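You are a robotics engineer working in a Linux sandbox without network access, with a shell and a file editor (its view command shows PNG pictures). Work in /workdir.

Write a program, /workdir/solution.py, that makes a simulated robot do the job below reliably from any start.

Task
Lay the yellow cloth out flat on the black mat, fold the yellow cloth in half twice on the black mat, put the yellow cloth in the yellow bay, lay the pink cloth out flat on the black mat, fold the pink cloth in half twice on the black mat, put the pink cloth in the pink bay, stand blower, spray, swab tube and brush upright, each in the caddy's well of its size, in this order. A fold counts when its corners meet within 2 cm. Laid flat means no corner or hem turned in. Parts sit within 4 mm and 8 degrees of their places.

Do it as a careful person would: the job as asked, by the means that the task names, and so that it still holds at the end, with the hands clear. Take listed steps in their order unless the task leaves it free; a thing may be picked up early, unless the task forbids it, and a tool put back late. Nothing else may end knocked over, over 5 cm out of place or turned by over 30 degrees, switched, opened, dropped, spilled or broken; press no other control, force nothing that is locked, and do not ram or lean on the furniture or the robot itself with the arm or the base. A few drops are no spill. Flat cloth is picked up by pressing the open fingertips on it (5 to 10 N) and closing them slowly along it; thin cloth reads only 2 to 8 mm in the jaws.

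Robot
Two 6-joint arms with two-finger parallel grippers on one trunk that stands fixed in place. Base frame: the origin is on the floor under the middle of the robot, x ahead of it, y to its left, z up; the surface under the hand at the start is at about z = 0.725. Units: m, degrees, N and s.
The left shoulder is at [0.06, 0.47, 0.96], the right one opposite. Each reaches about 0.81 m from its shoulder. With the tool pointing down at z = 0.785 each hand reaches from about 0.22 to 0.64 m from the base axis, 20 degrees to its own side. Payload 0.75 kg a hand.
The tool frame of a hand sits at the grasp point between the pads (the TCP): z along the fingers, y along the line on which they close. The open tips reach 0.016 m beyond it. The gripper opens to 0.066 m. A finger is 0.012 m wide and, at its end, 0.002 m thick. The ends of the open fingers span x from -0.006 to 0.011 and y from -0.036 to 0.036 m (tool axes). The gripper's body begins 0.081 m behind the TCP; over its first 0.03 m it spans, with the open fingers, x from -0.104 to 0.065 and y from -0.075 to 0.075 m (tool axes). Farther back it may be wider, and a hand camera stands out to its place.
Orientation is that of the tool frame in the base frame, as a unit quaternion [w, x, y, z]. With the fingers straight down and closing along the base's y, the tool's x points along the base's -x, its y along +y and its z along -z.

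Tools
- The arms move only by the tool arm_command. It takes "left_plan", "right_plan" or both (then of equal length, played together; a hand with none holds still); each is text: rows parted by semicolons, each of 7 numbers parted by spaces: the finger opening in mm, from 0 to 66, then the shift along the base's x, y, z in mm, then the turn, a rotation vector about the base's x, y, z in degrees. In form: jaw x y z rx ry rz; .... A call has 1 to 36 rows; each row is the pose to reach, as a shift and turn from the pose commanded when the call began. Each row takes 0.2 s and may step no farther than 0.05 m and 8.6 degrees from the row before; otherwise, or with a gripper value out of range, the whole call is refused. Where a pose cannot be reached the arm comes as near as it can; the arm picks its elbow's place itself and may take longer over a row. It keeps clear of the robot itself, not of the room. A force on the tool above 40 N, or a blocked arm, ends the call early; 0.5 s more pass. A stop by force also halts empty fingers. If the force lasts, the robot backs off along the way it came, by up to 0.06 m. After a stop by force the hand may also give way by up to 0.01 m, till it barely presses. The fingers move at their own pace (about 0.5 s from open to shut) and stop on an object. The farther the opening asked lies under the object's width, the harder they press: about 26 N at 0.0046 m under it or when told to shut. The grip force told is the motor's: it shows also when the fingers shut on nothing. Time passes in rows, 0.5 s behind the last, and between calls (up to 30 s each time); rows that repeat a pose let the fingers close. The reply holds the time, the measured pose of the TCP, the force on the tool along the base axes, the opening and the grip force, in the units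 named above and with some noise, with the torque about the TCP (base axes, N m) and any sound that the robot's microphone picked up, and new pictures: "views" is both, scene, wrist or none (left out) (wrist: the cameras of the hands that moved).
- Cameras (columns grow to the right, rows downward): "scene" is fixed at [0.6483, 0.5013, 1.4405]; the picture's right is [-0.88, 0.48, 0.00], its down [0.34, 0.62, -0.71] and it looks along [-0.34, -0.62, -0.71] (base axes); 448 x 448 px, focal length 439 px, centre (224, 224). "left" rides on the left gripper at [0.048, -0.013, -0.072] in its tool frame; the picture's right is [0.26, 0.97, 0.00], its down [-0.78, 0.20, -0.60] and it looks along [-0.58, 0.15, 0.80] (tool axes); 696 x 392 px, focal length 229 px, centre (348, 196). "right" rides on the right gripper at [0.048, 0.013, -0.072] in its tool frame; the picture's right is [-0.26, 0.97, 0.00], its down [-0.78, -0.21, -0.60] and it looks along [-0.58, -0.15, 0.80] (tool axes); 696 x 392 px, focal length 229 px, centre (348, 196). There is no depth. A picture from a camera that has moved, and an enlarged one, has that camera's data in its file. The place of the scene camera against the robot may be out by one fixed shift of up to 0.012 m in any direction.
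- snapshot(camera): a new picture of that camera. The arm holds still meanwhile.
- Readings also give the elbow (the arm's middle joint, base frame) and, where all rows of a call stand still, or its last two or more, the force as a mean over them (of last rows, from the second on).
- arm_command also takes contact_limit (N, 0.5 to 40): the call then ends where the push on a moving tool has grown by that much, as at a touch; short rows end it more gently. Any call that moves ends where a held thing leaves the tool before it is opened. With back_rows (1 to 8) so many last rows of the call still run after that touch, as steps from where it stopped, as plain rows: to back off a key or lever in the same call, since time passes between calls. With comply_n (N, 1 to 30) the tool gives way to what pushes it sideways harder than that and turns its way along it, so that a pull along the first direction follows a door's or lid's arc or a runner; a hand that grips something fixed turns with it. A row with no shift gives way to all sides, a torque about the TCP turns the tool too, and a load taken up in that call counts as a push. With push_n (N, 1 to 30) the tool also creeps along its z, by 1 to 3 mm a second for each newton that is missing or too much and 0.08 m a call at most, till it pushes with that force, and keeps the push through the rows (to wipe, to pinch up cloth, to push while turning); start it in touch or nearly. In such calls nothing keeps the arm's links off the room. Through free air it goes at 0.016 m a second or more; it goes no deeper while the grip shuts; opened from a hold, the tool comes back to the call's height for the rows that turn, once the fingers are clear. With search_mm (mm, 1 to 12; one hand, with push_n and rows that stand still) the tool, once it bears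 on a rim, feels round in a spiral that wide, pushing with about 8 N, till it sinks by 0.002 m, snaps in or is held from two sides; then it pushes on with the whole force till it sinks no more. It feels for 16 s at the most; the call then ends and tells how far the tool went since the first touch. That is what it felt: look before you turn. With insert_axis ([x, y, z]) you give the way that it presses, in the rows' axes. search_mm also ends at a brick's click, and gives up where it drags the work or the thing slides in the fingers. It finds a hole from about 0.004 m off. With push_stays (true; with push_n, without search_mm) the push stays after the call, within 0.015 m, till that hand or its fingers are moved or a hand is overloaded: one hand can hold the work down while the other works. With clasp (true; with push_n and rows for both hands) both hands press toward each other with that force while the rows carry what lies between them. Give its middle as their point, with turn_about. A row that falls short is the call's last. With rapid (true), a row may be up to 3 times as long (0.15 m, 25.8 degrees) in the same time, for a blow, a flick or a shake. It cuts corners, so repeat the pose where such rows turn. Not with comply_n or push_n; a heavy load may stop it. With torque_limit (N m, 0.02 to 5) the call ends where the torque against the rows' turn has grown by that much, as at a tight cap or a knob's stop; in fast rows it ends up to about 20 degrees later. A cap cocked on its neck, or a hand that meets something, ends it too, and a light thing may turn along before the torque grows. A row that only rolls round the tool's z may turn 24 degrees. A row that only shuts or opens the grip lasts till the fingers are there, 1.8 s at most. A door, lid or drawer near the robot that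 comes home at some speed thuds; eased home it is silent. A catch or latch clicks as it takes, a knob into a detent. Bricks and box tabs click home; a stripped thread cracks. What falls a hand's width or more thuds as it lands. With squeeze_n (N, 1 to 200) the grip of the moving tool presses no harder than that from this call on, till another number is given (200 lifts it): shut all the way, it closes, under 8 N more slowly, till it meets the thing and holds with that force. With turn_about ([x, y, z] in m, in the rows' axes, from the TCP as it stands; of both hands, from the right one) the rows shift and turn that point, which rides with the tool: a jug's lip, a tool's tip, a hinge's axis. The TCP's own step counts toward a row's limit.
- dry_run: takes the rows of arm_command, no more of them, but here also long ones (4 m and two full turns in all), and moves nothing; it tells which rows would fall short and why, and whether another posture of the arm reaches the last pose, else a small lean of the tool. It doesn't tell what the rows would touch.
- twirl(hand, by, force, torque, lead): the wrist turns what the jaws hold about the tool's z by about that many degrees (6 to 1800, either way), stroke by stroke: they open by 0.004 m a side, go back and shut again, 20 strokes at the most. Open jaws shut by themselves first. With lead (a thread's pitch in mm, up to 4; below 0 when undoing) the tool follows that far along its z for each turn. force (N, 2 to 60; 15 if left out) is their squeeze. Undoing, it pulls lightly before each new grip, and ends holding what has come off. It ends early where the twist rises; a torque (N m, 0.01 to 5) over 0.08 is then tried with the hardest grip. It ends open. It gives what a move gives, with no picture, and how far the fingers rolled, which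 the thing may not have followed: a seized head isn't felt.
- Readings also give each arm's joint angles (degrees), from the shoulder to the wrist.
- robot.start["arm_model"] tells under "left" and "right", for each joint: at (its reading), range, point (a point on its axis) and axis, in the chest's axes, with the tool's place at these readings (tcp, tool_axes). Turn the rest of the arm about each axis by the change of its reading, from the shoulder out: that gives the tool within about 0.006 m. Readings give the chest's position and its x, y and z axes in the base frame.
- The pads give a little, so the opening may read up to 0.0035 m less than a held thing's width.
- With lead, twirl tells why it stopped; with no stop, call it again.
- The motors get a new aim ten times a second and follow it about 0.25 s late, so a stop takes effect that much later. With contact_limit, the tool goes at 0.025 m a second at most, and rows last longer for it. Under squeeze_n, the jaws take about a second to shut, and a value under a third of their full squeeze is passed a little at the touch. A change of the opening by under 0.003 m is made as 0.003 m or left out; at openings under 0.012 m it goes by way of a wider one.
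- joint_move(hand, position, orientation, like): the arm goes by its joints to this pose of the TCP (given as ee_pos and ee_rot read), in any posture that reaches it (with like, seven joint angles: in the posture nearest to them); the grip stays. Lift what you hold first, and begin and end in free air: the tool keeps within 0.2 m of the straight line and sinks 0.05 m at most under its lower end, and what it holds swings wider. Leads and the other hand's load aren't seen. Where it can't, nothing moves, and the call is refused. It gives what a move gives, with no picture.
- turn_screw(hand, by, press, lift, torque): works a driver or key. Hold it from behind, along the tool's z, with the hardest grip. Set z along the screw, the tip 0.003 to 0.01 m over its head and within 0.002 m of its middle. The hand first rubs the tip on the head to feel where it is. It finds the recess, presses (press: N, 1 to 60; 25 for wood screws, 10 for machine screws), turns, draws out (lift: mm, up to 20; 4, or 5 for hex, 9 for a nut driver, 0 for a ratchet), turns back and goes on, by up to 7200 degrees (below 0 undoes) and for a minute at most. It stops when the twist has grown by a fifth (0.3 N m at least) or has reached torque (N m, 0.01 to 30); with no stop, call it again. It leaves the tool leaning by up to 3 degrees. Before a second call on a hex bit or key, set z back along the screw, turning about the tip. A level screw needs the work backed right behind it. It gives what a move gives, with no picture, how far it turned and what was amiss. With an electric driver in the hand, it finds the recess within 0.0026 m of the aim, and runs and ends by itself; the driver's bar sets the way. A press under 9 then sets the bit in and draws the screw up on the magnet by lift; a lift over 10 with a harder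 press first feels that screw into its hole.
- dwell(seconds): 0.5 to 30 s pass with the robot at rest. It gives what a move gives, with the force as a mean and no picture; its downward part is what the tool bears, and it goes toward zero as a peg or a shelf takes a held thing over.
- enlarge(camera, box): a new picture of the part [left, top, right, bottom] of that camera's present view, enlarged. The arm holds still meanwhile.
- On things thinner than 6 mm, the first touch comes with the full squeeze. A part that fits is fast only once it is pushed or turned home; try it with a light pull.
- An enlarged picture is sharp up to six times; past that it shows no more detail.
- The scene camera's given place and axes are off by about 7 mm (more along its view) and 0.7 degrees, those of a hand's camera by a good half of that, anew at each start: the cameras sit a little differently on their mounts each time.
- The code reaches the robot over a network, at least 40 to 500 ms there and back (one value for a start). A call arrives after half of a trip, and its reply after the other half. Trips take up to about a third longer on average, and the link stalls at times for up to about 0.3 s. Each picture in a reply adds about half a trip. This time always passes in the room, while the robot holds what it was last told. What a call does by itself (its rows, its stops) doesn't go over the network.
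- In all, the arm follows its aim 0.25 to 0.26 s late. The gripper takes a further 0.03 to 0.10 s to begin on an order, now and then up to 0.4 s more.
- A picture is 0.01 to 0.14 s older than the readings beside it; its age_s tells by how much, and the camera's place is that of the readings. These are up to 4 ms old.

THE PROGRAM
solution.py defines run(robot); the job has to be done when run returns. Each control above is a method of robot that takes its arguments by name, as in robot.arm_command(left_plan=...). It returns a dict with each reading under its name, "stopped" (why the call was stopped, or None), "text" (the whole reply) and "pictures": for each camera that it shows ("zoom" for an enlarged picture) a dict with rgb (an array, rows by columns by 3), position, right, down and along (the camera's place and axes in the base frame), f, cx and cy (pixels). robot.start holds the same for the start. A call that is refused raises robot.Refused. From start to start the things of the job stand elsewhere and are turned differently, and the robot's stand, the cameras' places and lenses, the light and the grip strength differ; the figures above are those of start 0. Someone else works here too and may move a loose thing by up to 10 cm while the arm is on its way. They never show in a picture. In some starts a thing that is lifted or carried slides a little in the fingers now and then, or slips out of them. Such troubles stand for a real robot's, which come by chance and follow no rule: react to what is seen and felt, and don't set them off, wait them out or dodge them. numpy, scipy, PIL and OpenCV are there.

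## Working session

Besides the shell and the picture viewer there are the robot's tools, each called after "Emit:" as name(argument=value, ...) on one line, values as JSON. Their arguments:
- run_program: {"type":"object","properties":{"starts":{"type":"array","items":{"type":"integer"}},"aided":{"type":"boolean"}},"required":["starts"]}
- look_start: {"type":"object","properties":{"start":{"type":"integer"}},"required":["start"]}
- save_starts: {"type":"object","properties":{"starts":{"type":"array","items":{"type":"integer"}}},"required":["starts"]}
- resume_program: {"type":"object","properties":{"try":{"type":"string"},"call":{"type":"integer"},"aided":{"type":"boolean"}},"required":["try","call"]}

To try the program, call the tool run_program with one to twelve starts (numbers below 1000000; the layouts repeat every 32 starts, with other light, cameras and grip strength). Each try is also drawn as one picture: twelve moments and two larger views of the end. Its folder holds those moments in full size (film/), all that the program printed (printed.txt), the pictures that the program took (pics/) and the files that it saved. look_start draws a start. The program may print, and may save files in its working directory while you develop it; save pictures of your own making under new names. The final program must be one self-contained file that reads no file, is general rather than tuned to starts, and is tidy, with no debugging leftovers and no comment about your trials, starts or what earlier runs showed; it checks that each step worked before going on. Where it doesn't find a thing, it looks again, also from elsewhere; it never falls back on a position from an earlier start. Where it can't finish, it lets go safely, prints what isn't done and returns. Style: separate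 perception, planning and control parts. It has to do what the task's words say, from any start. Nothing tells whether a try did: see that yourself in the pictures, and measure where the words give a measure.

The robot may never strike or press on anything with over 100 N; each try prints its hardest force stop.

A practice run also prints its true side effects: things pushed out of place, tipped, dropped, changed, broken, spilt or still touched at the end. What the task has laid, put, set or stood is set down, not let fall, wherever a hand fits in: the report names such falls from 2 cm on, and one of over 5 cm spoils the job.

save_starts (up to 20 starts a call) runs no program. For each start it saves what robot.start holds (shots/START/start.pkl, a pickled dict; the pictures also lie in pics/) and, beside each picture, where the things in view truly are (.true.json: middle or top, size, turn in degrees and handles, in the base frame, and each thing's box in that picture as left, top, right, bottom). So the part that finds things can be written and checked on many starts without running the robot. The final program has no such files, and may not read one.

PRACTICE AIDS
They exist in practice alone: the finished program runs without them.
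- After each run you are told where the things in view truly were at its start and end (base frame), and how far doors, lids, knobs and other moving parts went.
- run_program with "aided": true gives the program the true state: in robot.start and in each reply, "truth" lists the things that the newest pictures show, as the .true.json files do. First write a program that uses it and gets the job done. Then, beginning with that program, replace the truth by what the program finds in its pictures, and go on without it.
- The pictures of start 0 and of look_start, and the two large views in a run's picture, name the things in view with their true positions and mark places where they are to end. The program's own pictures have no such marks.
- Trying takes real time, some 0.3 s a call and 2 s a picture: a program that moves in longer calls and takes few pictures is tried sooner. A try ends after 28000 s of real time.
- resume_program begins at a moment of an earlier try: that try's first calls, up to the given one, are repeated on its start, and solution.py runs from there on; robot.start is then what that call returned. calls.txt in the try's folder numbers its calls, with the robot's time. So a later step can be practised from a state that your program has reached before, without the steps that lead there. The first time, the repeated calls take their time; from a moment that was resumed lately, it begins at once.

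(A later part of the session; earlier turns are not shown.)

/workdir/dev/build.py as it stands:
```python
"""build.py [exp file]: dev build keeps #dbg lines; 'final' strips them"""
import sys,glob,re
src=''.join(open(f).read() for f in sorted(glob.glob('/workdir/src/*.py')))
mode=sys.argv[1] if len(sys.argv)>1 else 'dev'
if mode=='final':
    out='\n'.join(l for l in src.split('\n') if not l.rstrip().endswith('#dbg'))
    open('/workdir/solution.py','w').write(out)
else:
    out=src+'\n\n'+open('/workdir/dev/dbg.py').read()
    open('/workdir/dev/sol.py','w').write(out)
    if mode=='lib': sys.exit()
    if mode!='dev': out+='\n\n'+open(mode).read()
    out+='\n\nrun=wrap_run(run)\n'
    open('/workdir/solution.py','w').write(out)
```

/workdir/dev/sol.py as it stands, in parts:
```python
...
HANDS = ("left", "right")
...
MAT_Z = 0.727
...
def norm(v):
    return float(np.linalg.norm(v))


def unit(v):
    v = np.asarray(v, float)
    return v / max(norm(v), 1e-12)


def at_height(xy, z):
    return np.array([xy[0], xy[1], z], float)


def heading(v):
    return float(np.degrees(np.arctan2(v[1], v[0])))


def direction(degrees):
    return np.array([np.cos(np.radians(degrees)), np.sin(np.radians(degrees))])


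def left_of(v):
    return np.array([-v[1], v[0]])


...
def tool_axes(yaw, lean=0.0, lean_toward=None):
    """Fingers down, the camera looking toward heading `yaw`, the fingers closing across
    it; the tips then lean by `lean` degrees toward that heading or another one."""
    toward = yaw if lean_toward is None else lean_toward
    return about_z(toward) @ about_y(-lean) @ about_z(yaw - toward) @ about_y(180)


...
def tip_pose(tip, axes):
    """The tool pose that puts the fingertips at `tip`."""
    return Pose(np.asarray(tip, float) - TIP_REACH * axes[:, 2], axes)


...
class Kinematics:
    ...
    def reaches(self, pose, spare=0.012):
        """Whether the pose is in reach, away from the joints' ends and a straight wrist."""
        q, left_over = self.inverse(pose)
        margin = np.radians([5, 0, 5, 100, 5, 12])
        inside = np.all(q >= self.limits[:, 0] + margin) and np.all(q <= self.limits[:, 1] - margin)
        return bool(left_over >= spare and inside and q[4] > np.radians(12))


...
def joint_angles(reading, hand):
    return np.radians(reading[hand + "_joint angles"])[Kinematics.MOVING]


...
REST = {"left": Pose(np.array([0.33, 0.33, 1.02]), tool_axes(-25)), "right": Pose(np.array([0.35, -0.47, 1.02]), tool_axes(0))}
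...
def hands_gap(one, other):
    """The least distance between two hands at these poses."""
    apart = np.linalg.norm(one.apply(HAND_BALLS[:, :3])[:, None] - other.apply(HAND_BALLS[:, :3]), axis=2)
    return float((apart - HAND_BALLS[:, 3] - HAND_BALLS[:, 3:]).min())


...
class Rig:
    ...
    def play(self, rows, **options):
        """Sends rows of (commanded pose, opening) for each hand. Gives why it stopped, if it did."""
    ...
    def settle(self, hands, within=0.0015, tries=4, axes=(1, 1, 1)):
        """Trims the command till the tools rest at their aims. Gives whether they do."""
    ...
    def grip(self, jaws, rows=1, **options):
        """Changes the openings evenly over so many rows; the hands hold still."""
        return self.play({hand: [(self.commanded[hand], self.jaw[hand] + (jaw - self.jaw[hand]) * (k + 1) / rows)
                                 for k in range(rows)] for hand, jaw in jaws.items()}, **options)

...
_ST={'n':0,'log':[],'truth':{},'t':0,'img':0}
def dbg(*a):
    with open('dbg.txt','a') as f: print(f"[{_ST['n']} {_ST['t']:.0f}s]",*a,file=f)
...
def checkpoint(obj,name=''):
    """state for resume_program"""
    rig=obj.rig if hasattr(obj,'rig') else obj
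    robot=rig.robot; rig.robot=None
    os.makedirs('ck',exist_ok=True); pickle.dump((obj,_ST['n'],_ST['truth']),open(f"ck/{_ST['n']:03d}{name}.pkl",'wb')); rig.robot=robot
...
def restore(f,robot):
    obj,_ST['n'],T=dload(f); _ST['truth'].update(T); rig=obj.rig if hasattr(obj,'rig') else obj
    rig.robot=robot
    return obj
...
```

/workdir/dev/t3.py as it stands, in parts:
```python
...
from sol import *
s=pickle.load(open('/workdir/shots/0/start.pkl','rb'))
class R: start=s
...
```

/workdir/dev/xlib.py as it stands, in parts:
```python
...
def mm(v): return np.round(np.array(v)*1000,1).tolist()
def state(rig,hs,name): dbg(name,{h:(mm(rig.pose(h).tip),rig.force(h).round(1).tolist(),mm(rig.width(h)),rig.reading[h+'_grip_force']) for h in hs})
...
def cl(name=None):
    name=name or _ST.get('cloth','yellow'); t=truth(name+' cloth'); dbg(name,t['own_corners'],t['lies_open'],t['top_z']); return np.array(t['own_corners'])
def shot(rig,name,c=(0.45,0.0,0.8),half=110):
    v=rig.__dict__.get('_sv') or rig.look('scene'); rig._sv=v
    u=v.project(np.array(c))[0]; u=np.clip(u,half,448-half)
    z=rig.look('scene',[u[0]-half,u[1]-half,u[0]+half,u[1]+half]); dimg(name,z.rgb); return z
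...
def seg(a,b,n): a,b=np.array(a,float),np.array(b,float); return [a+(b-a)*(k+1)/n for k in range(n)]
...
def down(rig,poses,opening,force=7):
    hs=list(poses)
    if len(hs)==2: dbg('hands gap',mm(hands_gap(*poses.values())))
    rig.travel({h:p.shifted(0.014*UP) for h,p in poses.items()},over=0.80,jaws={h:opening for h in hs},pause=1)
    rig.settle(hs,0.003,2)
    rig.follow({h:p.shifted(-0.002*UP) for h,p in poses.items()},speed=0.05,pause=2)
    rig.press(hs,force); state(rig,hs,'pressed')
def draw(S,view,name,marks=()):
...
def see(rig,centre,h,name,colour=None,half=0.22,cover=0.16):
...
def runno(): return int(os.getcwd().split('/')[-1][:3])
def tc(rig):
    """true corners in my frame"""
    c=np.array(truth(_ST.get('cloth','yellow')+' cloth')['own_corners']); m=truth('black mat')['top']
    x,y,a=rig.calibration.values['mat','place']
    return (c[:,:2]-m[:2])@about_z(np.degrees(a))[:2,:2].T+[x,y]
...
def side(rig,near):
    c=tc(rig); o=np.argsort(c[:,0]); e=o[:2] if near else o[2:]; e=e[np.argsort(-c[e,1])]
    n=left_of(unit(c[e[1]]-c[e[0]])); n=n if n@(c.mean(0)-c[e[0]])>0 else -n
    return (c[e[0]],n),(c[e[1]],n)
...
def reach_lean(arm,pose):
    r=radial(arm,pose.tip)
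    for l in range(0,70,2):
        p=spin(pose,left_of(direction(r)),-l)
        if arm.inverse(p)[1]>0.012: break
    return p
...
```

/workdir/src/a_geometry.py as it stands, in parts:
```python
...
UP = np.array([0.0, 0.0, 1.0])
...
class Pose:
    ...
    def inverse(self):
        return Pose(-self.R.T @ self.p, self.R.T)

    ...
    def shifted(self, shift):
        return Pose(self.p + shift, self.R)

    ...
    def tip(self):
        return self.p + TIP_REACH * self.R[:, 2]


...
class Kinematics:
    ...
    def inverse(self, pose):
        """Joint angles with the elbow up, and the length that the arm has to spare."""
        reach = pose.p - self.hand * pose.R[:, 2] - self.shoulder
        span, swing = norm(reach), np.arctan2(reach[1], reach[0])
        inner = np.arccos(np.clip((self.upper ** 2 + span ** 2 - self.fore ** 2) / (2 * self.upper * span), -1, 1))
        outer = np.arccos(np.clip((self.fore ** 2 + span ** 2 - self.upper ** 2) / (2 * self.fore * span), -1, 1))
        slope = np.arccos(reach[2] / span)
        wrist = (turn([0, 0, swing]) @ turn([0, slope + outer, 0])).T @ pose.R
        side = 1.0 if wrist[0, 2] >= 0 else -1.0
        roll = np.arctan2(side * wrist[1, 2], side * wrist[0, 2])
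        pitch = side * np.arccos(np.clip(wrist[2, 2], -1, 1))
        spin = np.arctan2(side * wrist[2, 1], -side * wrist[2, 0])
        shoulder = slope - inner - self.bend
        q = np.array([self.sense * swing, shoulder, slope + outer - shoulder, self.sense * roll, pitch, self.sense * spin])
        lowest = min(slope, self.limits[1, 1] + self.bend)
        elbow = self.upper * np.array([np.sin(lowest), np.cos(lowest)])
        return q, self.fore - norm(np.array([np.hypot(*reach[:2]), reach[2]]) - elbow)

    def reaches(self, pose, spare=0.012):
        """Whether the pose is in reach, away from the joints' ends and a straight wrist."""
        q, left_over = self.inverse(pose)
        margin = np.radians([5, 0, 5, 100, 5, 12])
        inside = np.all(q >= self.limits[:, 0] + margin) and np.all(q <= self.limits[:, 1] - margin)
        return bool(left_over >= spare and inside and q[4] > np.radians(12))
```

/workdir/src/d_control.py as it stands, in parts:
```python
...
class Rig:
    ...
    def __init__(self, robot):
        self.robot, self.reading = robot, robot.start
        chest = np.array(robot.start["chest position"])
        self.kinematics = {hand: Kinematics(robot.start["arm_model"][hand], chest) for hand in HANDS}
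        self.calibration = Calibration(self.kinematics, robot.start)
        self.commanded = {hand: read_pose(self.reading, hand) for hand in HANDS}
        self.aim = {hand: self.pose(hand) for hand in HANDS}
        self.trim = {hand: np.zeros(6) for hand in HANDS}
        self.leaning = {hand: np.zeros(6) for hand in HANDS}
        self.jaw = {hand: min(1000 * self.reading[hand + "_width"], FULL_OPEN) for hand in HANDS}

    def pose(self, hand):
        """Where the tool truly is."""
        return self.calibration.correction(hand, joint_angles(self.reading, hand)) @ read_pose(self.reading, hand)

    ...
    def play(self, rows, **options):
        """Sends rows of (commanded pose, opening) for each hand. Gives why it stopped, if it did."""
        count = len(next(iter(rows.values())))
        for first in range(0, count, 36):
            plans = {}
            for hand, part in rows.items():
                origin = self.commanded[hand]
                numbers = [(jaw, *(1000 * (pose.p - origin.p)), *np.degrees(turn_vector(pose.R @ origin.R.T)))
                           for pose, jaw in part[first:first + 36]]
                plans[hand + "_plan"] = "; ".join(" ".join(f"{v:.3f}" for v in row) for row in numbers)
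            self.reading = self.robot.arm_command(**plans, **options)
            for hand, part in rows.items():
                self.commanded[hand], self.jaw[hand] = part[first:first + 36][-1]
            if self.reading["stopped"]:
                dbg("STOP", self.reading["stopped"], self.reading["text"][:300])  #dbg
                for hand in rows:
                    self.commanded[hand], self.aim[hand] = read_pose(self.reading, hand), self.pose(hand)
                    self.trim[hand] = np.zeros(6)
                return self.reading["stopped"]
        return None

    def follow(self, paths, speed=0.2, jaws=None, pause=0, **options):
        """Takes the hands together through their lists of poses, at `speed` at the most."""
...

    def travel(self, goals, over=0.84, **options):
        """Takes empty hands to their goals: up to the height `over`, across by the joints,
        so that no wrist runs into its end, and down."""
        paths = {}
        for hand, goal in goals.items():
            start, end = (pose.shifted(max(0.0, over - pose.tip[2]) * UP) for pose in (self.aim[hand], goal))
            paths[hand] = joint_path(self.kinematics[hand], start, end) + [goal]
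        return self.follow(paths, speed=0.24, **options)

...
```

View /workdir/view/a.png

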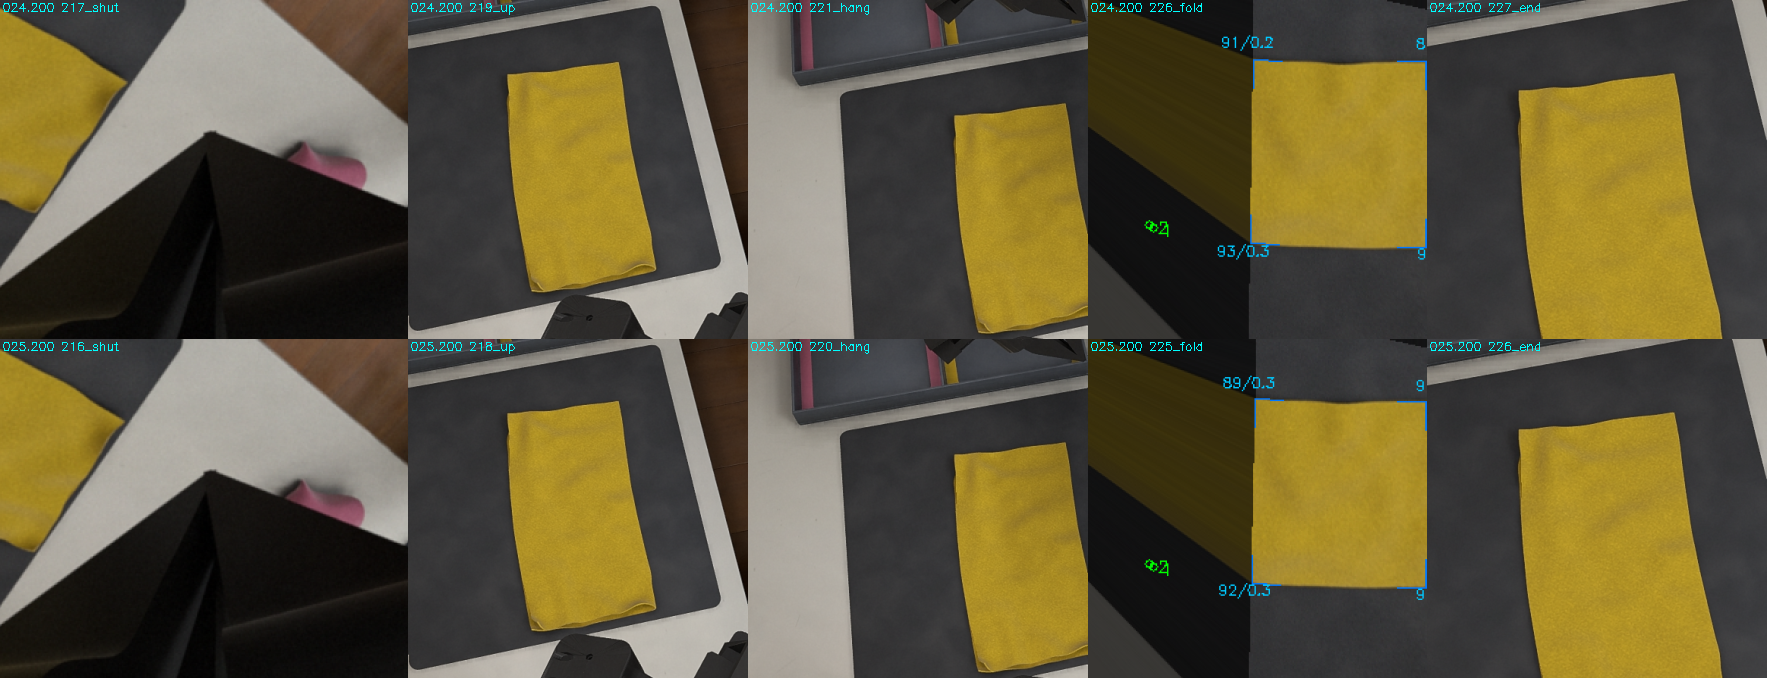

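```bash
cd /workdir && python3 - <<'E'
import pickle
s=pickle.load(open('shots/0/start.pkl','rb')); print(s['arm_model']['right']['range'])
p='src/a_geometry.py'; t=open(p).read()
t=t.replace('''        side = 1.0 if wrist[0, 2] >= 0 else -1.0
        roll = np.arctan2(side * wrist[1, 2], side * wrist[0, 2])
        pitch = side * np.arccos(np.clip(wrist[2, 2], -1, 1))
        spin = np.arctan2(side * wrist[2, 1], -side * wrist[2, 0])
''','''        roll = np.arctan2(wrist[1, 2], wrist[0, 2])
        pitch = np.arccos(np.clip(wrist[2, 2], -1, 1))
        spin = np.arctan2(wrist[2, 1], -wrist[2, 0])
''').replace("[5, 0, 5, 100, 5, 12]","[5, 0, 5, 45, 5, 12]").replace('"""Joint angles with the elbow up, and','"""Joint angles with the elbow up and the wrist bent down, and')
open(p,'w').write(t)
p='src/d_control.py'; t=open(p).read()
t=t.replace('''    def travel(self''','''    def untangle(self, hand):
        """Turns a wrist that has flipped over back into the posture that the plans assume."""
        if joint_angles(self.reading, hand)[4] > 0:
            return
        dbg("UNTANGLE", hand)  #dbg
        self.follow({hand: self.pose(hand).shifted(max(0.0, 0.95 - self.pose(hand).tip[2]) * UP)})
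        like = np.insert(np.degrees(self.kinematics[hand].inverse(REST[hand])[0]), 2, 0.0)
        x, y, z, w = Rotation.from_matrix(REST[hand].R).as_quat()
        self.reading = self.robot.joint_move(hand=hand, position=REST[hand].p.tolist(), orientation=[w, x, y, z], like=like.tolist())
        self.commanded[hand], self.aim[hand], self.trim[hand] = REST[hand], self.pose(hand), np.zeros(6)

    def travel(self''').replace('''        paths = {}
        for hand, goal in goals.items():
''','''        paths = {}
        for hand, goal in goals.items():
            self.untangle(hand)
''').replace('''            if self.reading["stopped"]:
''','''            if "out of reach" in self.reading["text"]: dbg("SHORT", [l for l in self.reading["text"].split("\\n") if "out of reach" in l])  #dbg
            if self.reading["stopped"]:
''')
open(p,'w').write(t)
E
sed -i 's/|STOP|/|STOP|SHORT|UNTANGLE|/' dev/rows.py; python3 dev/build.py dev/x15.py
```

```text
[[-175.0, 175.0], [-104.0, 70.0], [0.0, 0.0], [2.0, 178.0], [-175.0, 175.0], [-105.0, 126.0], [-175.0, 175.0]]
```

Emit:
resume_program(try="022_start200", call=208, aided=true)

```text
start 200: the program ran to its end; ended at 384 s after 21 calls; force stops 0; side effects: none; picture: runs/026_start200/film.png
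truly, at the start (base frame, m): yellow cloth middle [0.483, 0.14, 0.74], its own corners [[0.381, 0.099, 0.726], [0.451, 0.147, 0.726], [0.557, 0.076, 0.727], [0.478, 0.23, 0.727]], 29% lying open; black mat top [0.45, -0.1, 0.727], turned -90.0 degrees; yellow bay top [0.396, -0.37, 0.729], turned -90.0 degrees; pink cloth middle [0.42, 0.264, 0.741], its own corners [[0.429, 0.337, 0.726], [0.504, 0.282, 0.726], [0.403, 0.32, 0.729], [0.329, 0.294, 0.726]], 27% lying open; pink bay top [0.564, -0.37, 0.729], turned -90.0 degrees; air blower middle [0.302, -0.55, 0.777], turned -26.0 degrees; screen spray middle [0.397, -0.565, 0.777], turned 86.0 degrees; swab tube middle [0.486, -0.576, 0.764], turned -156.0 degrees; dusting brush middle [0.591, -0.569, 0.769], turned -117.0 degrees; cleaning caddy middle [0.48, -0.395, 0.739], turned -90.0 degrees
truly, at the end (base frame, m): yellow cloth middle [0.441, -0.12, 0.739], its own corners [[0.476, -0.077, 0.73], [0.505, -0.074, 0.744], [0.482, -0.135, 0.76], [0.492, -0.062, 0.728]], 24% lying open; black mat top [0.45, -0.1, 0.727], turned -90.0 degrees; pink cloth middle [0.42, 0.263, 0.741], its own corners [[0.429, 0.337, 0.726], [0.506, 0.282, 0.726], [0.404, 0.322, 0.729], [0.329, 0.294, 0.726]], 27% lying open; pink bay top [0.564, -0.37, 0.729], turned -90.0 degrees; air blower middle [0.302, -0.55, 0.777], turned -26.0 degrees; dusting brush middle [0.591, -0.569, 0.769], turned -117.0 degrees; array drive middle [0.365, 0.473, 0.783], turned -90.0 degrees; array drive middle [0.365, 0.501, 0.783], turned -90.0 degrees; array drive middle [0.365, 0.529, 0.783], turned -90.0 degrees; memory module middle [0.484, 0.459, 0.748], turned -90.0 degrees; boot stick middle [0.52, 0.458, 0.753], turned -90.0 degrees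; array drive middle [0.365, 0.557, 0.783], turned -90.0 degrees; drive rack middle [0.365, 0.515, 0.74], turned -90.0 degrees; cooling fan middle [0.562, 0.461, 0.763], turned -90.0 degrees; memory module middle [0.484, 0.541, 0.748], turned -90.0 degrees; controller card middle [0.518, 0.538, 0.76], turned -90.0 degrees
```

```bash
cd /workdir && python3 dev/rows.py 340 'FOLD|laid|shut|up |yellow' . 026
```

```text
== 026_start200
[208 0s] FOLD 45 8 0.0 45 0.03
[208 0s] UNTANGLE right
[218 368s] shut {right: ([428.1 -68.4 732.1] [-2.2 -2.1 5.6] 7.6 25.7)}
[218 368s] yellow [[0.482 0.05 0.738] [0.478 -0.179 0.733] [0.475 -0.181 0.742] [0.47 0.042 0.747]] 0.44 0.755
[220 370s] up {right: ([428.0 -70.9 870.0] [-0.4 -0.2 -1.0] 2.0 33.1)}
[220 370s] yellow [[0.46 -0.032 0.728] [0.467 -0.078 0.738] [0.474 -0.107 0.769] [0.469 -0.036 0.752]] 0.11 0.88
[222 374s] yellow [[0.481 -0.077 0.737] [0.521 -0.078 0.728] [0.575 -0.107 0.754] [0.501 -0.064 0.745]] 0.15 0.868
[224 377s] laid {right: ([383.5 -120.1 741.6] [0.7 1.0 1.7] 1.8 32.7)}
[224 377s] yellow [[0.476 -0.077 0.73] [0.505 -0.074 0.744] [0.483 -0.135 0.76] [0.492 -0.062 0.728]] 0.23 0.771
[228 383s] yellow [[0.476 -0.077 0.73] [0.505 -0.074 0.744] [0.482 -0.135 0.76] [0.492 -0.062 0.728]] 0.24 0.773
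```

View /workdir/view/a.png

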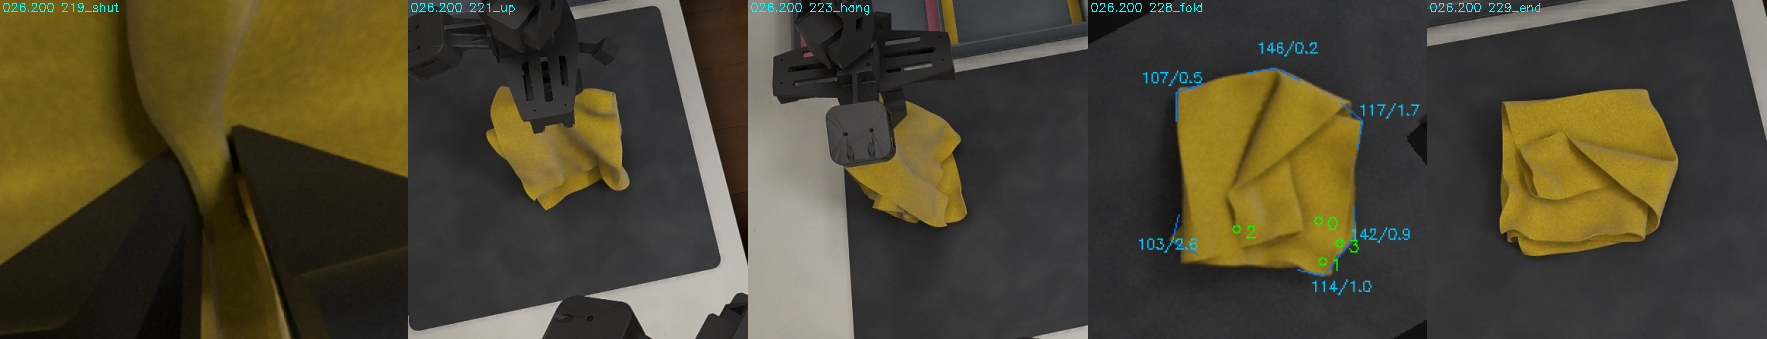

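```bash
cd /workdir && cat >> dev/xlib.py <<'E'
def line_poses(rig,w):
    """w: x,y,z,heading left->right,gap,pitch,roll (tips toward the left of the heading)"""
    x,y,z,u,g,pitch,roll=w; d=direction(u); out={}
    for h,sg in zip(HANDS,(-1,1)):
        p=tip_pose(at_height(np.array([x,y])+sg*g/2*d,z),tool_axes(u+(180 if sg>0 else 0),pitch))
        out[h]=reach_lean(rig.kinematics[h],spin(p,d,roll))
    return out
def line_go(rig,W,**k):
    Q=[line_poses(rig,w) for w in W]
    bad=[(h,i) for i,q in enumerate(Q) for h in HANDS if not rig.kinematics[h].reaches(q[h],0.005)]
    dbg('line gap',mm(min(hands_gap(*q.values()) for q in Q)),bad)
    return rig.follow({h:[q[h] for q in Q] for h in HANDS},**k)
def line_fold(rig,L,Rr,opening,pitch,turnto,end,roll,sweep=0.03,force=7,squeeze=200,last=0,hang=0.135,run=0.15,name='fold',inset=None):
    u=heading(Rr-L); m=(L+Rr)/2; A=np.array([*m,MAT_Z,u,norm(L-Rr),pitch,0]); P=line_poses(rig,A)
    dbg('FOLD',opening,pitch,turnto,roll,squeeze,last,{h:np.degrees(np.arcsin(P[h].R[2,1])).round() for h in HANDS})
    down(rig,P,opening,force)
    rig.play({h:[(rig.commanded[h],j) for j in list(np.arange(opening-7,last+11,-7.))+[last]] for h in HANDS},squeeze_n=squeeze); state(rig,HANDS,'shut'); cl()
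    gap=norm(rig.pose('left').tip-rig.pose('right').tip); A[4]=gap; A[2]+=0.01
    b=direction(turnto+90); B=A+[0,0,0.14,0,0.008,0,0]; C=np.array([*(np.array(end)+run*b),MAT_Z+hang,turnto,gap+0.008,pitch,0]); D=np.array([*end,MAT_Z+0.014,turnto,gap,pitch,roll])
    line_go(rig,seg(A,B,3),speed=0.1,pause=1); state(rig,HANDS,'up'); cl(); line_go(rig,seg(B,C,3),speed=0.1,pause=2); cl(); shot(rig,'hang',at_height(C,0.78),70)
    line_go(rig,seg(C,D,6),speed=0.1,pause=1); state(rig,HANDS,'laid'); cl()
    rig.grip({h:18 for h in HANDS},1,squeeze_n=200)
    E=D+[*(-sweep*b),0.003,0,0,0,0]; line_go(rig,[E,E+[*(-0.01*b),0.05,0,0.06,0,0]],speed=0.08)
    c=np.array(end)+0.055*b
    S=see(rig,c,'right',name,half=0.17); draw(S,S.view,name); shot(rig,'end',at_height(c,0.74),65); checkpoint(rig); return S
def second(rig,inset=(0.018,0.018)):
    c=tc(rig); o=np.argsort(c[:,1]); Rr,L=c[o[:2]].mean(0),c[o[2:]].mean(0); n=left_of(unit(Rr-L)); m=(L+Rr)/2
    return m-n*(0.122-inset[0]),m-n*inset[1]
E
cat > dev/x16.py <<'E'
exec(open('/workdir/dev/xlib.py').read())
def run(robot):
    rig=restore('/workdir/runs/017_start200/ck/192.pkl',robot)
    (a,n),(b,_)=side(rig,True); (c,_),(d,_)=side(rig,False)
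    L,Rr=(a+c)/2,(b+d)/2; u=unit(Rr-L)
    line_fold(rig,L+0.02*u,Rr-0.02*u,40,12,-140,(0.39,-0.04),40)
    line_fold(rig,*second(rig),45,35,-75,(0.38,-0.09),35,squeeze=8,name='fold2')
E
python3 dev/build.py dev/x16.py
```

```text
(no output)
```

Emit:
resume_program(try="017_start200", call=192, aided=true)

```text
start 200: the program ran to its end; ended at 379 s after 35 calls; force stops 0; side effects: none; picture: runs/027_start200/film.png
truly, at the start (base frame, m): yellow cloth middle [0.483, 0.14, 0.74], its own corners [[0.381, 0.099, 0.726], [0.451, 0.147, 0.726], [0.557, 0.076, 0.727], [0.478, 0.23, 0.727]], 29% lying open; black mat top [0.45, -0.1, 0.727], turned -90.0 degrees; yellow bay top [0.396, -0.37, 0.729], turned -90.0 degrees; pink cloth middle [0.42, 0.264, 0.741], its own corners [[0.429, 0.337, 0.726], [0.504, 0.282, 0.726], [0.403, 0.32, 0.729], [0.329, 0.294, 0.726]], 27% lying open; pink bay top [0.564, -0.37, 0.729], turned -90.0 degrees; air blower middle [0.302, -0.55, 0.777], turned -26.0 degrees; screen spray middle [0.397, -0.565, 0.777], turned 86.0 degrees; swab tube middle [0.486, -0.576, 0.764], turned -156.0 degrees; dusting brush middle [0.591, -0.569, 0.769], turned -117.0 degrees; cleaning caddy middle [0.48, -0.395, 0.739], turned -90.0 degrees
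truly, at the end (base frame, m): yellow cloth middle [0.431, -0.084, 0.732], its own corners [[0.557, -0.06, 0.739], [0.368, -0.195, 0.731], [0.365, -0.194, 0.74], [0.547, -0.07, 0.74]], 46% lying open; black mat top [0.45, -0.1, 0.727], turned -90.0 degrees; yellow bay top [0.396, -0.37, 0.729], turned -90.0 degrees; pink cloth middle [0.42, 0.263, 0.741], its own corners [[0.429, 0.337, 0.726], [0.506, 0.282, 0.726], [0.404, 0.322, 0.729], [0.329, 0.294, 0.726]], 27% lying open; pink bay top [0.564, -0.37, 0.729], turned -90.0 degrees; screen spray middle [0.397, -0.565, 0.777], turned 86.0 degrees; swab tube middle [0.486, -0.576, 0.764], turned -156.0 degrees; dusting brush middle [0.591, -0.569, 0.769], turned -117.0 degrees; cleaning caddy middle [0.48, -0.395, 0.739], turned -90.0 degrees
```

```bash
cd /workdir && python3 dev/rows.py 300 'FOLD|laid|shut|up |yellow|gap|pressed' . 027
```

```text
== 027_start200
[192 0s] FOLD 40 12 -140 40 200 0 {left: np.float64(0.0) right: np.float64(0.0)}
[192 0s] hands gap 31.1
[200 329s] pressed {left: ([431.7 43.4 730.7] [-1.2 3.1 7.4] 39.6 0.3) right: ([433.2 -156.3 733.0] [-1.6 -0.8 5.6] 39.6 0.1)}
[201 336s] shut {left: ([430.3 41.2 731.0] [-0.6 1.4 4.9] 2.2 10.1) right: ([434.4 -156.4 732.8] [0.7 0.6 4.3] 2.8 6.5)}
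[201 336s] yellow [[0.315 0.067 0.727] [0.323 -0.179 0.733] [0.54 -0.18 0.734] [0.53 0.071 0.738]] 0.87 0.744
[201 336s] line gap 28.0 []
[202 339s] up {left: ([428.0 43.9 872.0] [-0.6 0.5 -1.9] 2.2 10.3) right: ([433.3 -157.8 872.9] [-0.3 -1.1 -1.5] 2.6 6.3)}
[202 339s] yellow [[0.418 0.068 0.757] [0.429 -0.173 0.756] [0.439 -0.179 0.756] [0.432 0.07 0.761]] 0.1 0.882
[202 339s] line gap 41.4 []
[203 342s] yellow [[0.58 -0.079 0.735] [0.396 -0.235 0.748] [0.398 -0.244 0.747] [0.595 -0.091 0.747]] 0.12 0.87
[204 342s] line gap 25.3 [(left 5)]
[205 345s] laid {left: ([465.2 19.4 737.8] [1.9 -2.7 -1.3] 2.2 10.3) right: ([318.5 -107.1 740.5] [-0.2 -2.0 1.7] 2.6 5.8)}
[205 345s] yellow [[0.56 -0.046 0.736] [0.374 -0.21 0.728] [0.37 -0.213 0.739] [0.552 -0.045 0.746]] 0.49 0.746
[206 346s] line gap 25.3 [(left 0) (left 1)]
[207 348s] SHORT ["right hand out of reach approached as far as the arm can: row 4 (row 4: the arm would meet the robots body; short by 0.004 m and 0.0 degrees)"]
[209 352s] yellow [[0.56 -0.046 0.737] [0.374 -0.21 0.728] [0.371 -0.213 0.739] [0.553 -0.045 0.745]] 0.5 0.745
[210 352s] FOLD 45 35 -75 35 8 0 {left: np.float64(0.0) right: np.float64(0.0)}
[210 352s] hands gap 25.9
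[212 358s] STOP stopped in row 2 (right hand): the held thing left the tool; the commanded pose is now the measured one time: 357.7
[217 364s] pressed {left: ([393.6 -60.8 735.1] [-1.7 -1.6 6.3] 45.2 0.2) right: ([462.9 -111.3 737.2] [3.2 1.0 6.9] 44.4 0.1)}
[218 368s] STOP stopped in row 4 (left hand): the held thing left the tool; the commanded pose is now the measured one time: 367.5
[218 368s] shut {left: ([398.9 -57.2 735.1] [-0.8 -0.8 8.5] 15.6 1.2) right: ([458.8 -113.1 737.1] [-1.4 -1.9 6.5] 17.2 0.7)}
[218 368s] yellow [[0.555 -0.061 0.741] [0.369 -0.197 0.732] [0.366 -0.196 0.74] [0.545 -0.069 0.741]] 0.45 0.743
[218 368s] line gap 24.5 []
[219 370s] up {left: ([397.5 -51.3 870.9] [-0.9 0.0 -1.4] 0.0 24.6) right: ([458.9 -112.0 871.3] [-0.3 0.8 -2.3] 0.0 0.1)}
[219 370s] yellow [[0.557 -0.06 0.739] [0.368 -0.195 0.731] [0.365 -0.194 0.74] [0.547 -0.07 0.74]] 0.46 0.749
[219 370s] line gap 29.9 []
[220 372s] yellow [[0.557 -0.06 0.739] [0.368 -0.195 0.731] [0.365 -0.194 0.74] [0.547 -0.07 0.74]] 0.46 0.749
[221 372s] line gap 21.9 [(right 4) (right 5)]
[222 375s] SHORT [right hand out of reach approached as far as the arm can: row 10 (row 10: joint 6 at its end (1 is at the shoulder); short by 0.018 m and 3.0 degrees)]
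[222 375s] laid {left: ([383.3 -47.4 753.3] [-0.2 -0.7 0.3] 0.0 23.8) right: ([419.3 -122.4 763.9] [1.6 1.1 -0.1] 0.0 0.1)}
[222 375s] yellow [[0.557 -0.06 0.739] [0.368 -0.195 0.731] [0.365 -0.194 0.74] [0.547 -0.07 0.74]] 0.46 0.749
[223 376s] line gap 21.9 [(right 0)]
[224 377s] SHORT [right hand out of reach approached as far as the arm can: row 2 (row 2: joint 6 at its end (1 is at the shoulder); short by 0.015 m and 1.0 degrees)]
[225 379s] SHORT [right hand out of reach approached as far as the arm can: row 5 (row 5: joint 6 at its end (1 is at the shoulder); short by 0.01 m and 6.0 degrees)]
[226 379s] yellow [[0.557 -0.06 0.739] [0.368 -0.195 0.731] [0.365 -0.194 0.74] [0.547 -0.07 0.74]] 0.46 0.749
```

View /workdir/view/a.png

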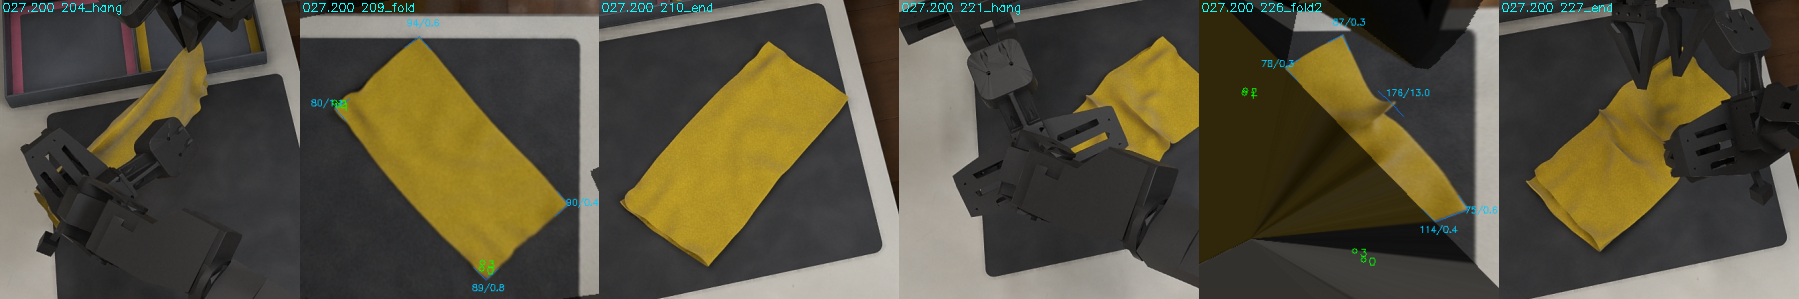

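```bash
cd /workdir && python3 - <<'E'
import pickle,re
for n,name,k,rep,t in pickle.load(open('runs/027_start200/log.pkl','rb')):
    if n in (200,201,205,206,207,208,211,212,213,217,218,219,222):
        jw={h:[r.split()[0][:4] for r in k[h].split(';')][:7] for h in k if 'plan' in h}
        print(n,rep['time'],list(jw.values())[0],{a:b for a,b in k.items() if 'plan' not in a},rep['stopped'],rep['left_width'],rep['right_width'],rep['left_grip_force'],rep['right_grip_force'],rep['left_joint angles'],rep['right_joint angles'])
E
```

```text
200 328.7 ['40.0', '40.0', '40.0'] {} None 0.0396 0.0396 0.3 0.1 [44.4, 51.6, 0.0, 70.1, 15.0, 50.2, -44.2] [34.5, 41.0, 0.0, 92.0, 18.4, 42.4, -64.7]
201 336.3 ['33.0', '26.0', '19.0', '12.0', '0.00'] {'squeeze_n': 200} None 0.0022 0.0028 10.1 6.5 [44.7, 51.6, 0.0, 70.0, 14.9, 50.1, -44.2] [34.4, 40.9, 0.0, 92.1, 18.4, 42.0, -64.7]
205 345.2 ['0.00', '0.00', '0.00', '0.00', '0.00', '0.00', '0.00'] {} None 0.0022 0.0026 10.3 5.8 [40.6, 48.4, 0.0, 86.4, 68.9, 19.8, -155.9] [72.2, 46.2, 0.0, 92.2, -44.7, 64.2, 60.5]
206 346.2 ['18.0'] {'squeeze_n': 200} None 0.0184 0.0176 0.2 0.0 [40.6, 48.3, 0.0, 86.4, 68.9, 19.6, -156.0] [72.2, 46.2, 0.0, 92.1, -44.7, 64.2, 60.7]
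207 347.6 ['18.0', '18.0', '18.0', '18.0', '18.0', '18.0'] {} None 0.0184 0.0176 0.1 0.1 [38.1, 40.0, 0.0, 96.7, 75.9, 20.2, -164.9] [76.7, 45.0, 0.0, 89.3, -41.4, 69.4, 60.2]
208 352.1 ['66.0', '66.0', '66.0', '66.0', '66.0', '66.0', '66.0'] {} None 0.0184 0.0656 0.0 0.1 [29.0, -9.2, 0.0, 110.9, 4.8, 76.9, 10.0] [55.4, -2.2, 0.0, 82.7, -0.8, 90.2, 32.1]
211 356.3 ['45.0', '45.0', '45.0', '45.0', '45.0', '45.0', '45.0'] {} None 0.0452 0.0456 0.1 3.4 [59.3, 52.2, 0.0, 77.4, -25.2, 16.1, 43.4] [27.4, 64.9, 0.0, 49.7, 38.9, 78.2, -113.1]
212 357.7 ['45.0', '45.0'] {} stopped in row 2 (right hand): the held thing left the tool; the commanded pose is now the measured one 0.0452 0.0446 0.3 0.0 [58.9, 51.0, 0.0, 78.9, -20.9, 16.7, 39.5] [27.6, 61.0, 0.0, 57.0, 38.9, 73.3, -115.4]
213 359.3 ['45.0', '45.0', '45.0', '45.0', '45.0'] {} None 0.0452 0.0442 0.8 0.1 [58.7, 50.8, 0.0, 79.5, -20.3, 16.3, 38.3] [27.8, 58.7, 0.0, 61.5, 38.6, 71.8, -116.3]
217 364.0 ['45.0', '45.0', '45.0'] {} None 0.0452 0.0444 0.2 0.1 [58.7, 50.8, 0.0, 79.6, -20.7, 16.1, 38.6] [27.9, 58.7, 0.0, 61.6, 38.6, 71.7, -116.4]
218 367.5 ['38.0', '31.0', '24.0', '17.0', '0.00'] {'squeeze_n': 8} stopped in row 4 (left hand): the held thing left the tool; the commanded pose is now the measured one 0.0156 0.0172 1.2 0.7 [58.1, 50.7, 0.0, 79.8, -22.3, 15.8, 40.1] [28.0, 58.8, 0.0, 61.5, 38.0, 72.8, -116.4]
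219 369.9 ['0.00', '0.00', '0.00', '0.00', '0.00', '0.00', '0.00'] {} None 0.0 0.0 24.6 0.1 [57.9, 35.9, 0.0, 77.2, -7.4, 34.7, 24.4] [28.2, 46.9, 0.0, 57.3, 35.9, 86.8, -106.1]
222 375.0 ['0.00', '0.00', '0.00', '0.00', '0.00', '0.00', '0.00'] {} None 0.0 0.0 23.8 0.1 [62.4, 46.3, 0.0, 90.0, -81.5, 17.3, 62.5] [33.3, 33.8, 0.0, 115.0, 105.8, 25.5, -174.3]
```

```bash
cd /workdir && python3 - <<'E'
p='dev/xlib.py'; t=open(p).read()
t=t.replace("tool_axes(u+(180 if sg>0 else 0),pitch))","tool_axes(u+(180 if sg>0 and not _ST.get('same') else 0),pitch,u+(180 if sg>0 else 0)))")
t=t.replace(",squeeze_n=squeeze); state",");\n    if rig.reading['stopped']: rig.grip({h:last for h in HANDS})\n    state").replace("rig.grip({h:18 for h in HANDS},1,squeeze_n=200)","rig.grip({h:18+last for h in HANDS},1)")
t=t.replace("rig.travel({h:p.shifted(0.014*UP) for h,p in poses.items()},over=0.80,jaws={h:opening for h in hs},pause=1)\n    rig.settle(hs,0.003,2)","rig.travel({h:p.shifted(0.035*UP) for h,p in poses.items()},over=0.80,jaws={h:opening for h in hs},pause=1)\n    rig.follow({h:p.shifted(0.02*UP) for h,p in poses.items()},speed=0.05,pause=1); state(rig,hs,'hover'); rig.settle(hs,0.002,3)")
t=t.replace("D=np.array([*end,MAT_Z+0.014,turnto","D=np.array([*end,MAT_Z+(0.018 if _ST.get('same') else 0.014),turnto")
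open(p,'w').write(t)
E
cat > dev/x16.py <<'E'
exec(open('/workdir/dev/xlib.py').read())
def run(robot):
    rig=restore('/workdir/runs/027_start200/ck/210.pkl',robot); _ST['same']=True
    k=(runno()-28)%2
    line_fold(rig,*second(rig),[45,55][k],26,-75,(0.39,-0.09),20,last=[0,5][k],name='fold2')
E
python3 dev/build.py dev/x16.py
```

```text
(no output)
```

Emit:
resume_program(try="027_start200", call=210, aided=true)

```text
start 200: the program ran to its end; ended at 389 s after 20 calls; force stops 0; side effects: none; picture: runs/028_start200/film.png
truly, at the start (base frame, m): yellow cloth middle [0.483, 0.14, 0.74], its own corners [[0.381, 0.099, 0.726], [0.451, 0.147, 0.726], [0.557, 0.076, 0.727], [0.478, 0.23, 0.727]], 29% lying open; black mat top [0.45, -0.1, 0.727], turned -90.0 degrees; yellow bay top [0.396, -0.37, 0.729], turned -90.0 degrees; pink cloth middle [0.42, 0.264, 0.741], its own corners [[0.429, 0.337, 0.726], [0.504, 0.282, 0.726], [0.403, 0.32, 0.729], [0.329, 0.294, 0.726]], 27% lying open; pink bay top [0.564, -0.37, 0.729], turned -90.0 degrees; air blower middle [0.302, -0.55, 0.777], turned -26.0 degrees; screen spray middle [0.397, -0.565, 0.777], turned 86.0 degrees; swab tube middle [0.486, -0.576, 0.764], turned -156.0 degrees; dusting brush middle [0.591, -0.569, 0.769], turned -117.0 degrees; cleaning caddy middle [0.48, -0.395, 0.739], turned -90.0 degrees
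truly, at the end (base frame, m): yellow cloth middle [0.424, -0.07, 0.735], its own corners [[0.453, -0.028, 0.728], [0.467, -0.077, 0.728], [0.458, -0.133, 0.728], [0.476, -0.15, 0.738]], 31% lying open; black mat top [0.45, -0.1, 0.727], turned -90.0 degrees; yellow bay top [0.396, -0.37, 0.729], turned -90.0 degrees; pink cloth middle [0.42, 0.263, 0.741], its own corners [[0.429, 0.337, 0.726], [0.506, 0.282, 0.726], [0.404, 0.322, 0.729], [0.329, 0.294, 0.726]], 27% lying open; pink bay top [0.564, -0.37, 0.729], turned -90.0 degrees; air blower middle [0.302, -0.55, 0.777], turned -26.0 degrees; screen spray middle [0.397, -0.565, 0.777], turned 86.0 degrees; swab tube middle [0.486, -0.576, 0.764], turned -156.0 degrees; dusting brush middle [0.591, -0.569, 0.769], turned -117.0 degrees; array drive middle [0.365, 0.473, 0.783], turned -90.0 degrees; array drive middle [0.365, 0.501, 0.783], turned -90.0 degrees; array drive middle [0.365, 0.529, 0.783], turned -90.0 degrees; array drive middle [0.365, 0.557, 0.783], turned -90.0 degrees; memory module middle [0.484, 0.459, 0.748], turned -90.0 degrees; drive rack middle [0.365, 0.515, 0.74], turned -90.0 degrees; boot stick middle [0.52, 0.458, 0.753], turned -90.0 degrees
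```

Emit:
resume_program(try="027_start200", call=210, aided=true)

```text
start 200: the program ran to its end; ended at 387 s after 21 calls; force stops 0; side effects: none; picture: runs/029_start200/film.png
truly, at the start (base frame, m): yellow cloth middle [0.483, 0.14, 0.74], its own corners [[0.381, 0.099, 0.726], [0.451, 0.147, 0.726], [0.557, 0.076, 0.727], [0.478, 0.23, 0.727]], 29% lying open; black mat top [0.45, -0.1, 0.727], turned -90.0 degrees; yellow bay top [0.396, -0.37, 0.729], turned -90.0 degrees; pink cloth middle [0.42, 0.264, 0.741], its own corners [[0.429, 0.337, 0.726], [0.504, 0.282, 0.726], [0.403, 0.32, 0.729], [0.329, 0.294, 0.726]], 27% lying open; pink bay top [0.564, -0.37, 0.729], turned -90.0 degrees; air blower middle [0.302, -0.55, 0.777], turned -26.0 degrees; screen spray middle [0.397, -0.565, 0.777], turned 86.0 degrees; swab tube middle [0.486, -0.576, 0.764], turned -156.0 degrees; dusting brush middle [0.591, -0.569, 0.769], turned -117.0 degrees; cleaning caddy middle [0.48, -0.395, 0.739], turned -90.0 degrees
truly, at the end (base frame, m): yellow cloth middle [0.416, -0.084, 0.735], its own corners [[0.491, -0.133, 0.737], [0.493, -0.097, 0.738], [0.484, -0.104, 0.728], [0.48, -0.133, 0.74]], 26% lying open; black mat top [0.45, -0.1, 0.727], turned -90.0 degrees; yellow bay top [0.396, -0.37, 0.729], turned -90.0 degrees; pink cloth middle [0.42, 0.263, 0.741], its own corners [[0.429, 0.337, 0.726], [0.506, 0.282, 0.726], [0.404, 0.322, 0.729], [0.329, 0.294, 0.726]], 27% lying open; pink bay top [0.564, -0.37, 0.729], turned -90.0 degrees; air blower middle [0.302, -0.55, 0.777], turned -26.0 degrees; screen spray middle [0.397, -0.565, 0.777], turned 86.0 degrees; swab tube middle [0.486, -0.576, 0.764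], turned -156.0 degrees; dusting brush middle [0.591, -0.569, 0.769], turned -117.0 degrees; array drive middle [0.365, 0.473, 0.783], turned -90.0 degrees; array drive middle [0.365, 0.501, 0.783], turned -90.0 degrees; array drive middle [0.365, 0.529, 0.783], turned -90.0 degrees; array drive middle [0.365, 0.557, 0.783], turned -90.0 degrees; memory module middle [0.484, 0.459, 0.748], turned -90.0 degrees; drive rack middle [0.365, 0.515, 0.74], turned -90.0 degrees; boot stick middle [0.52, 0.458, 0.753], turned -90.0 degrees
```

```bash
cd /workdir && python3 dev/rows.py 300 'FOLD|laid|shut|up |yellow|gap|hover' . 028 029
```

```text
== 028_start200
[210 0s] FOLD 45 26 -75 20 200 0 {left: np.float64(0.0) right: np.float64(0.0)}
[210 0s] hands gap 19.1
[212 357s] hover {left: ([394.9 -67.7 733.6] [-2.9 5.1 10.0] 45.2 0.1) right: ([476.6 -104.2 732.2] [-8.4 -7.3 20.2] 44.8 0.7)}
[221 374s] shut {left: ([399.5 -55.4 733.8] [-1.4 1.2 5.5] 3.2 33.1) right: ([453.9 -111.4 732.5] [-0.4 -0.8 6.0] 6.0 4.2)}
[221 374s] yellow [[0.552 -0.065 0.739] [0.359 -0.186 0.732] [0.356 -0.183 0.739] [0.539 -0.074 0.741]] 0.43 0.748
[221 374s] line gap 14.1 []
[222 376s] up {left: ([399.1 -50.4 866.4] [-0.4 0.3 -2.0] 3.2 33.5) right: ([451.1 -111.5 860.1] [-0.7 0.9 -1.7] 2.2 33.4)}
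[222 376s] yellow [[0.47 -0.051 0.73] [0.415 -0.108 0.743] [0.402 -0.116 0.759] [0.468 -0.13 0.776]] 0.16 0.879
[222 376s] line gap 19.2 []
[223 379s] yellow [[0.464 -0.038 0.728] [0.511 -0.063 0.728] [0.503 -0.072 0.745] [0.548 -0.116 0.761]] 0.14 0.866
[224 379s] line gap 11.7 []
[225 382s] laid {left: ([381.2 -51.6 742.7] [1.1 -1.1 0.7] 3.2 33.0) right: ([399.3 -128.0 736.6] [2.0 1.9 -1.0] 2.2 32.7)}
[225 382s] yellow [[0.454 -0.025 0.728] [0.475 -0.069 0.728] [0.48 -0.109 0.728] [0.488 -0.144 0.738]] 0.28 0.76
[226 382s] line gap 11.7 []
[229 388s] yellow [[0.453 -0.028 0.728] [0.467 -0.077 0.728] [0.458 -0.133 0.728] [0.476 -0.15 0.738]] 0.31 0.758
== 029_start200
[210 0s] FOLD 55 26 -75 20 200 5 {left: np.float64(0.0) right: np.float64(0.0)}
[210 0s] hands gap 19.1
[212 357s] hover {left: ([395.0 -67.8 733.6] [-2.8 5.0 9.8] 55.2 0.1) right: ([476.7 -104.1 732.1] [-8.1 -7.3 19.8] 54.8 0.0)}
[222 371s] shut {left: ([400.5 -55.5 733.9] [-1.3 1.2 6.2] 5.0 15.6) right: ([455.9 -111.9 732.8] [0.2 -0.3 6.3] 10.0 25.9)}
[222 371s] yellow [[0.54 -0.073 0.737] [0.373 -0.191 0.73] [0.367 -0.19 0.737] [0.527 -0.072 0.744]] 0.4 0.753
[222 371s] line gap 15.1 []
[223 374s] up {left: ([398.0 -50.8 865.1] [0.2 0.5 -2.2] 4.2 12.7) right: ([453.4 -111.8 858.5] [-0.8 -0.4 -1.8] 9.8 24.2)}
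[223 374s] yellow [[0.475 -0.118 0.761] [0.439 -0.111 0.747] [0.425 -0.122 0.753] [0.48 -0.103 0.777]] 0.11 0.878
[223 374s] line gap 20.1 []
[224 376s] yellow [[0.56 -0.108 0.747] [0.535 -0.084 0.733] [0.517 -0.088 0.74] [0.571 -0.098 0.764]] 0.11 0.865
[225 376s] line gap 12.6 []
[226 380s] STOP stopped in row 12 (right hand): the held thing left the tool; the commanded pose is now the measured one time: 380.1
[226 380s] laid {left: ([380.5 -52.7 744.0] [0.5 -0.9 0.6] 4.2 12.8) right: ([399.0 -128.0 737.9] [1.4 2.2 -0.5] 5.6 0.1)}
[226 380s] yellow [[0.494 -0.137 0.737] [0.498 -0.099 0.736] [0.487 -0.106 0.728] [0.483 -0.133 0.742]] 0.23 0.76
[227 381s] line gap 12.6 []
[230 387s] yellow [[0.491 -0.133 0.737] [0.493 -0.097 0.738] [0.484 -0.104 0.728] [0.48 -0.133 0.74]] 0.26 0.756
```

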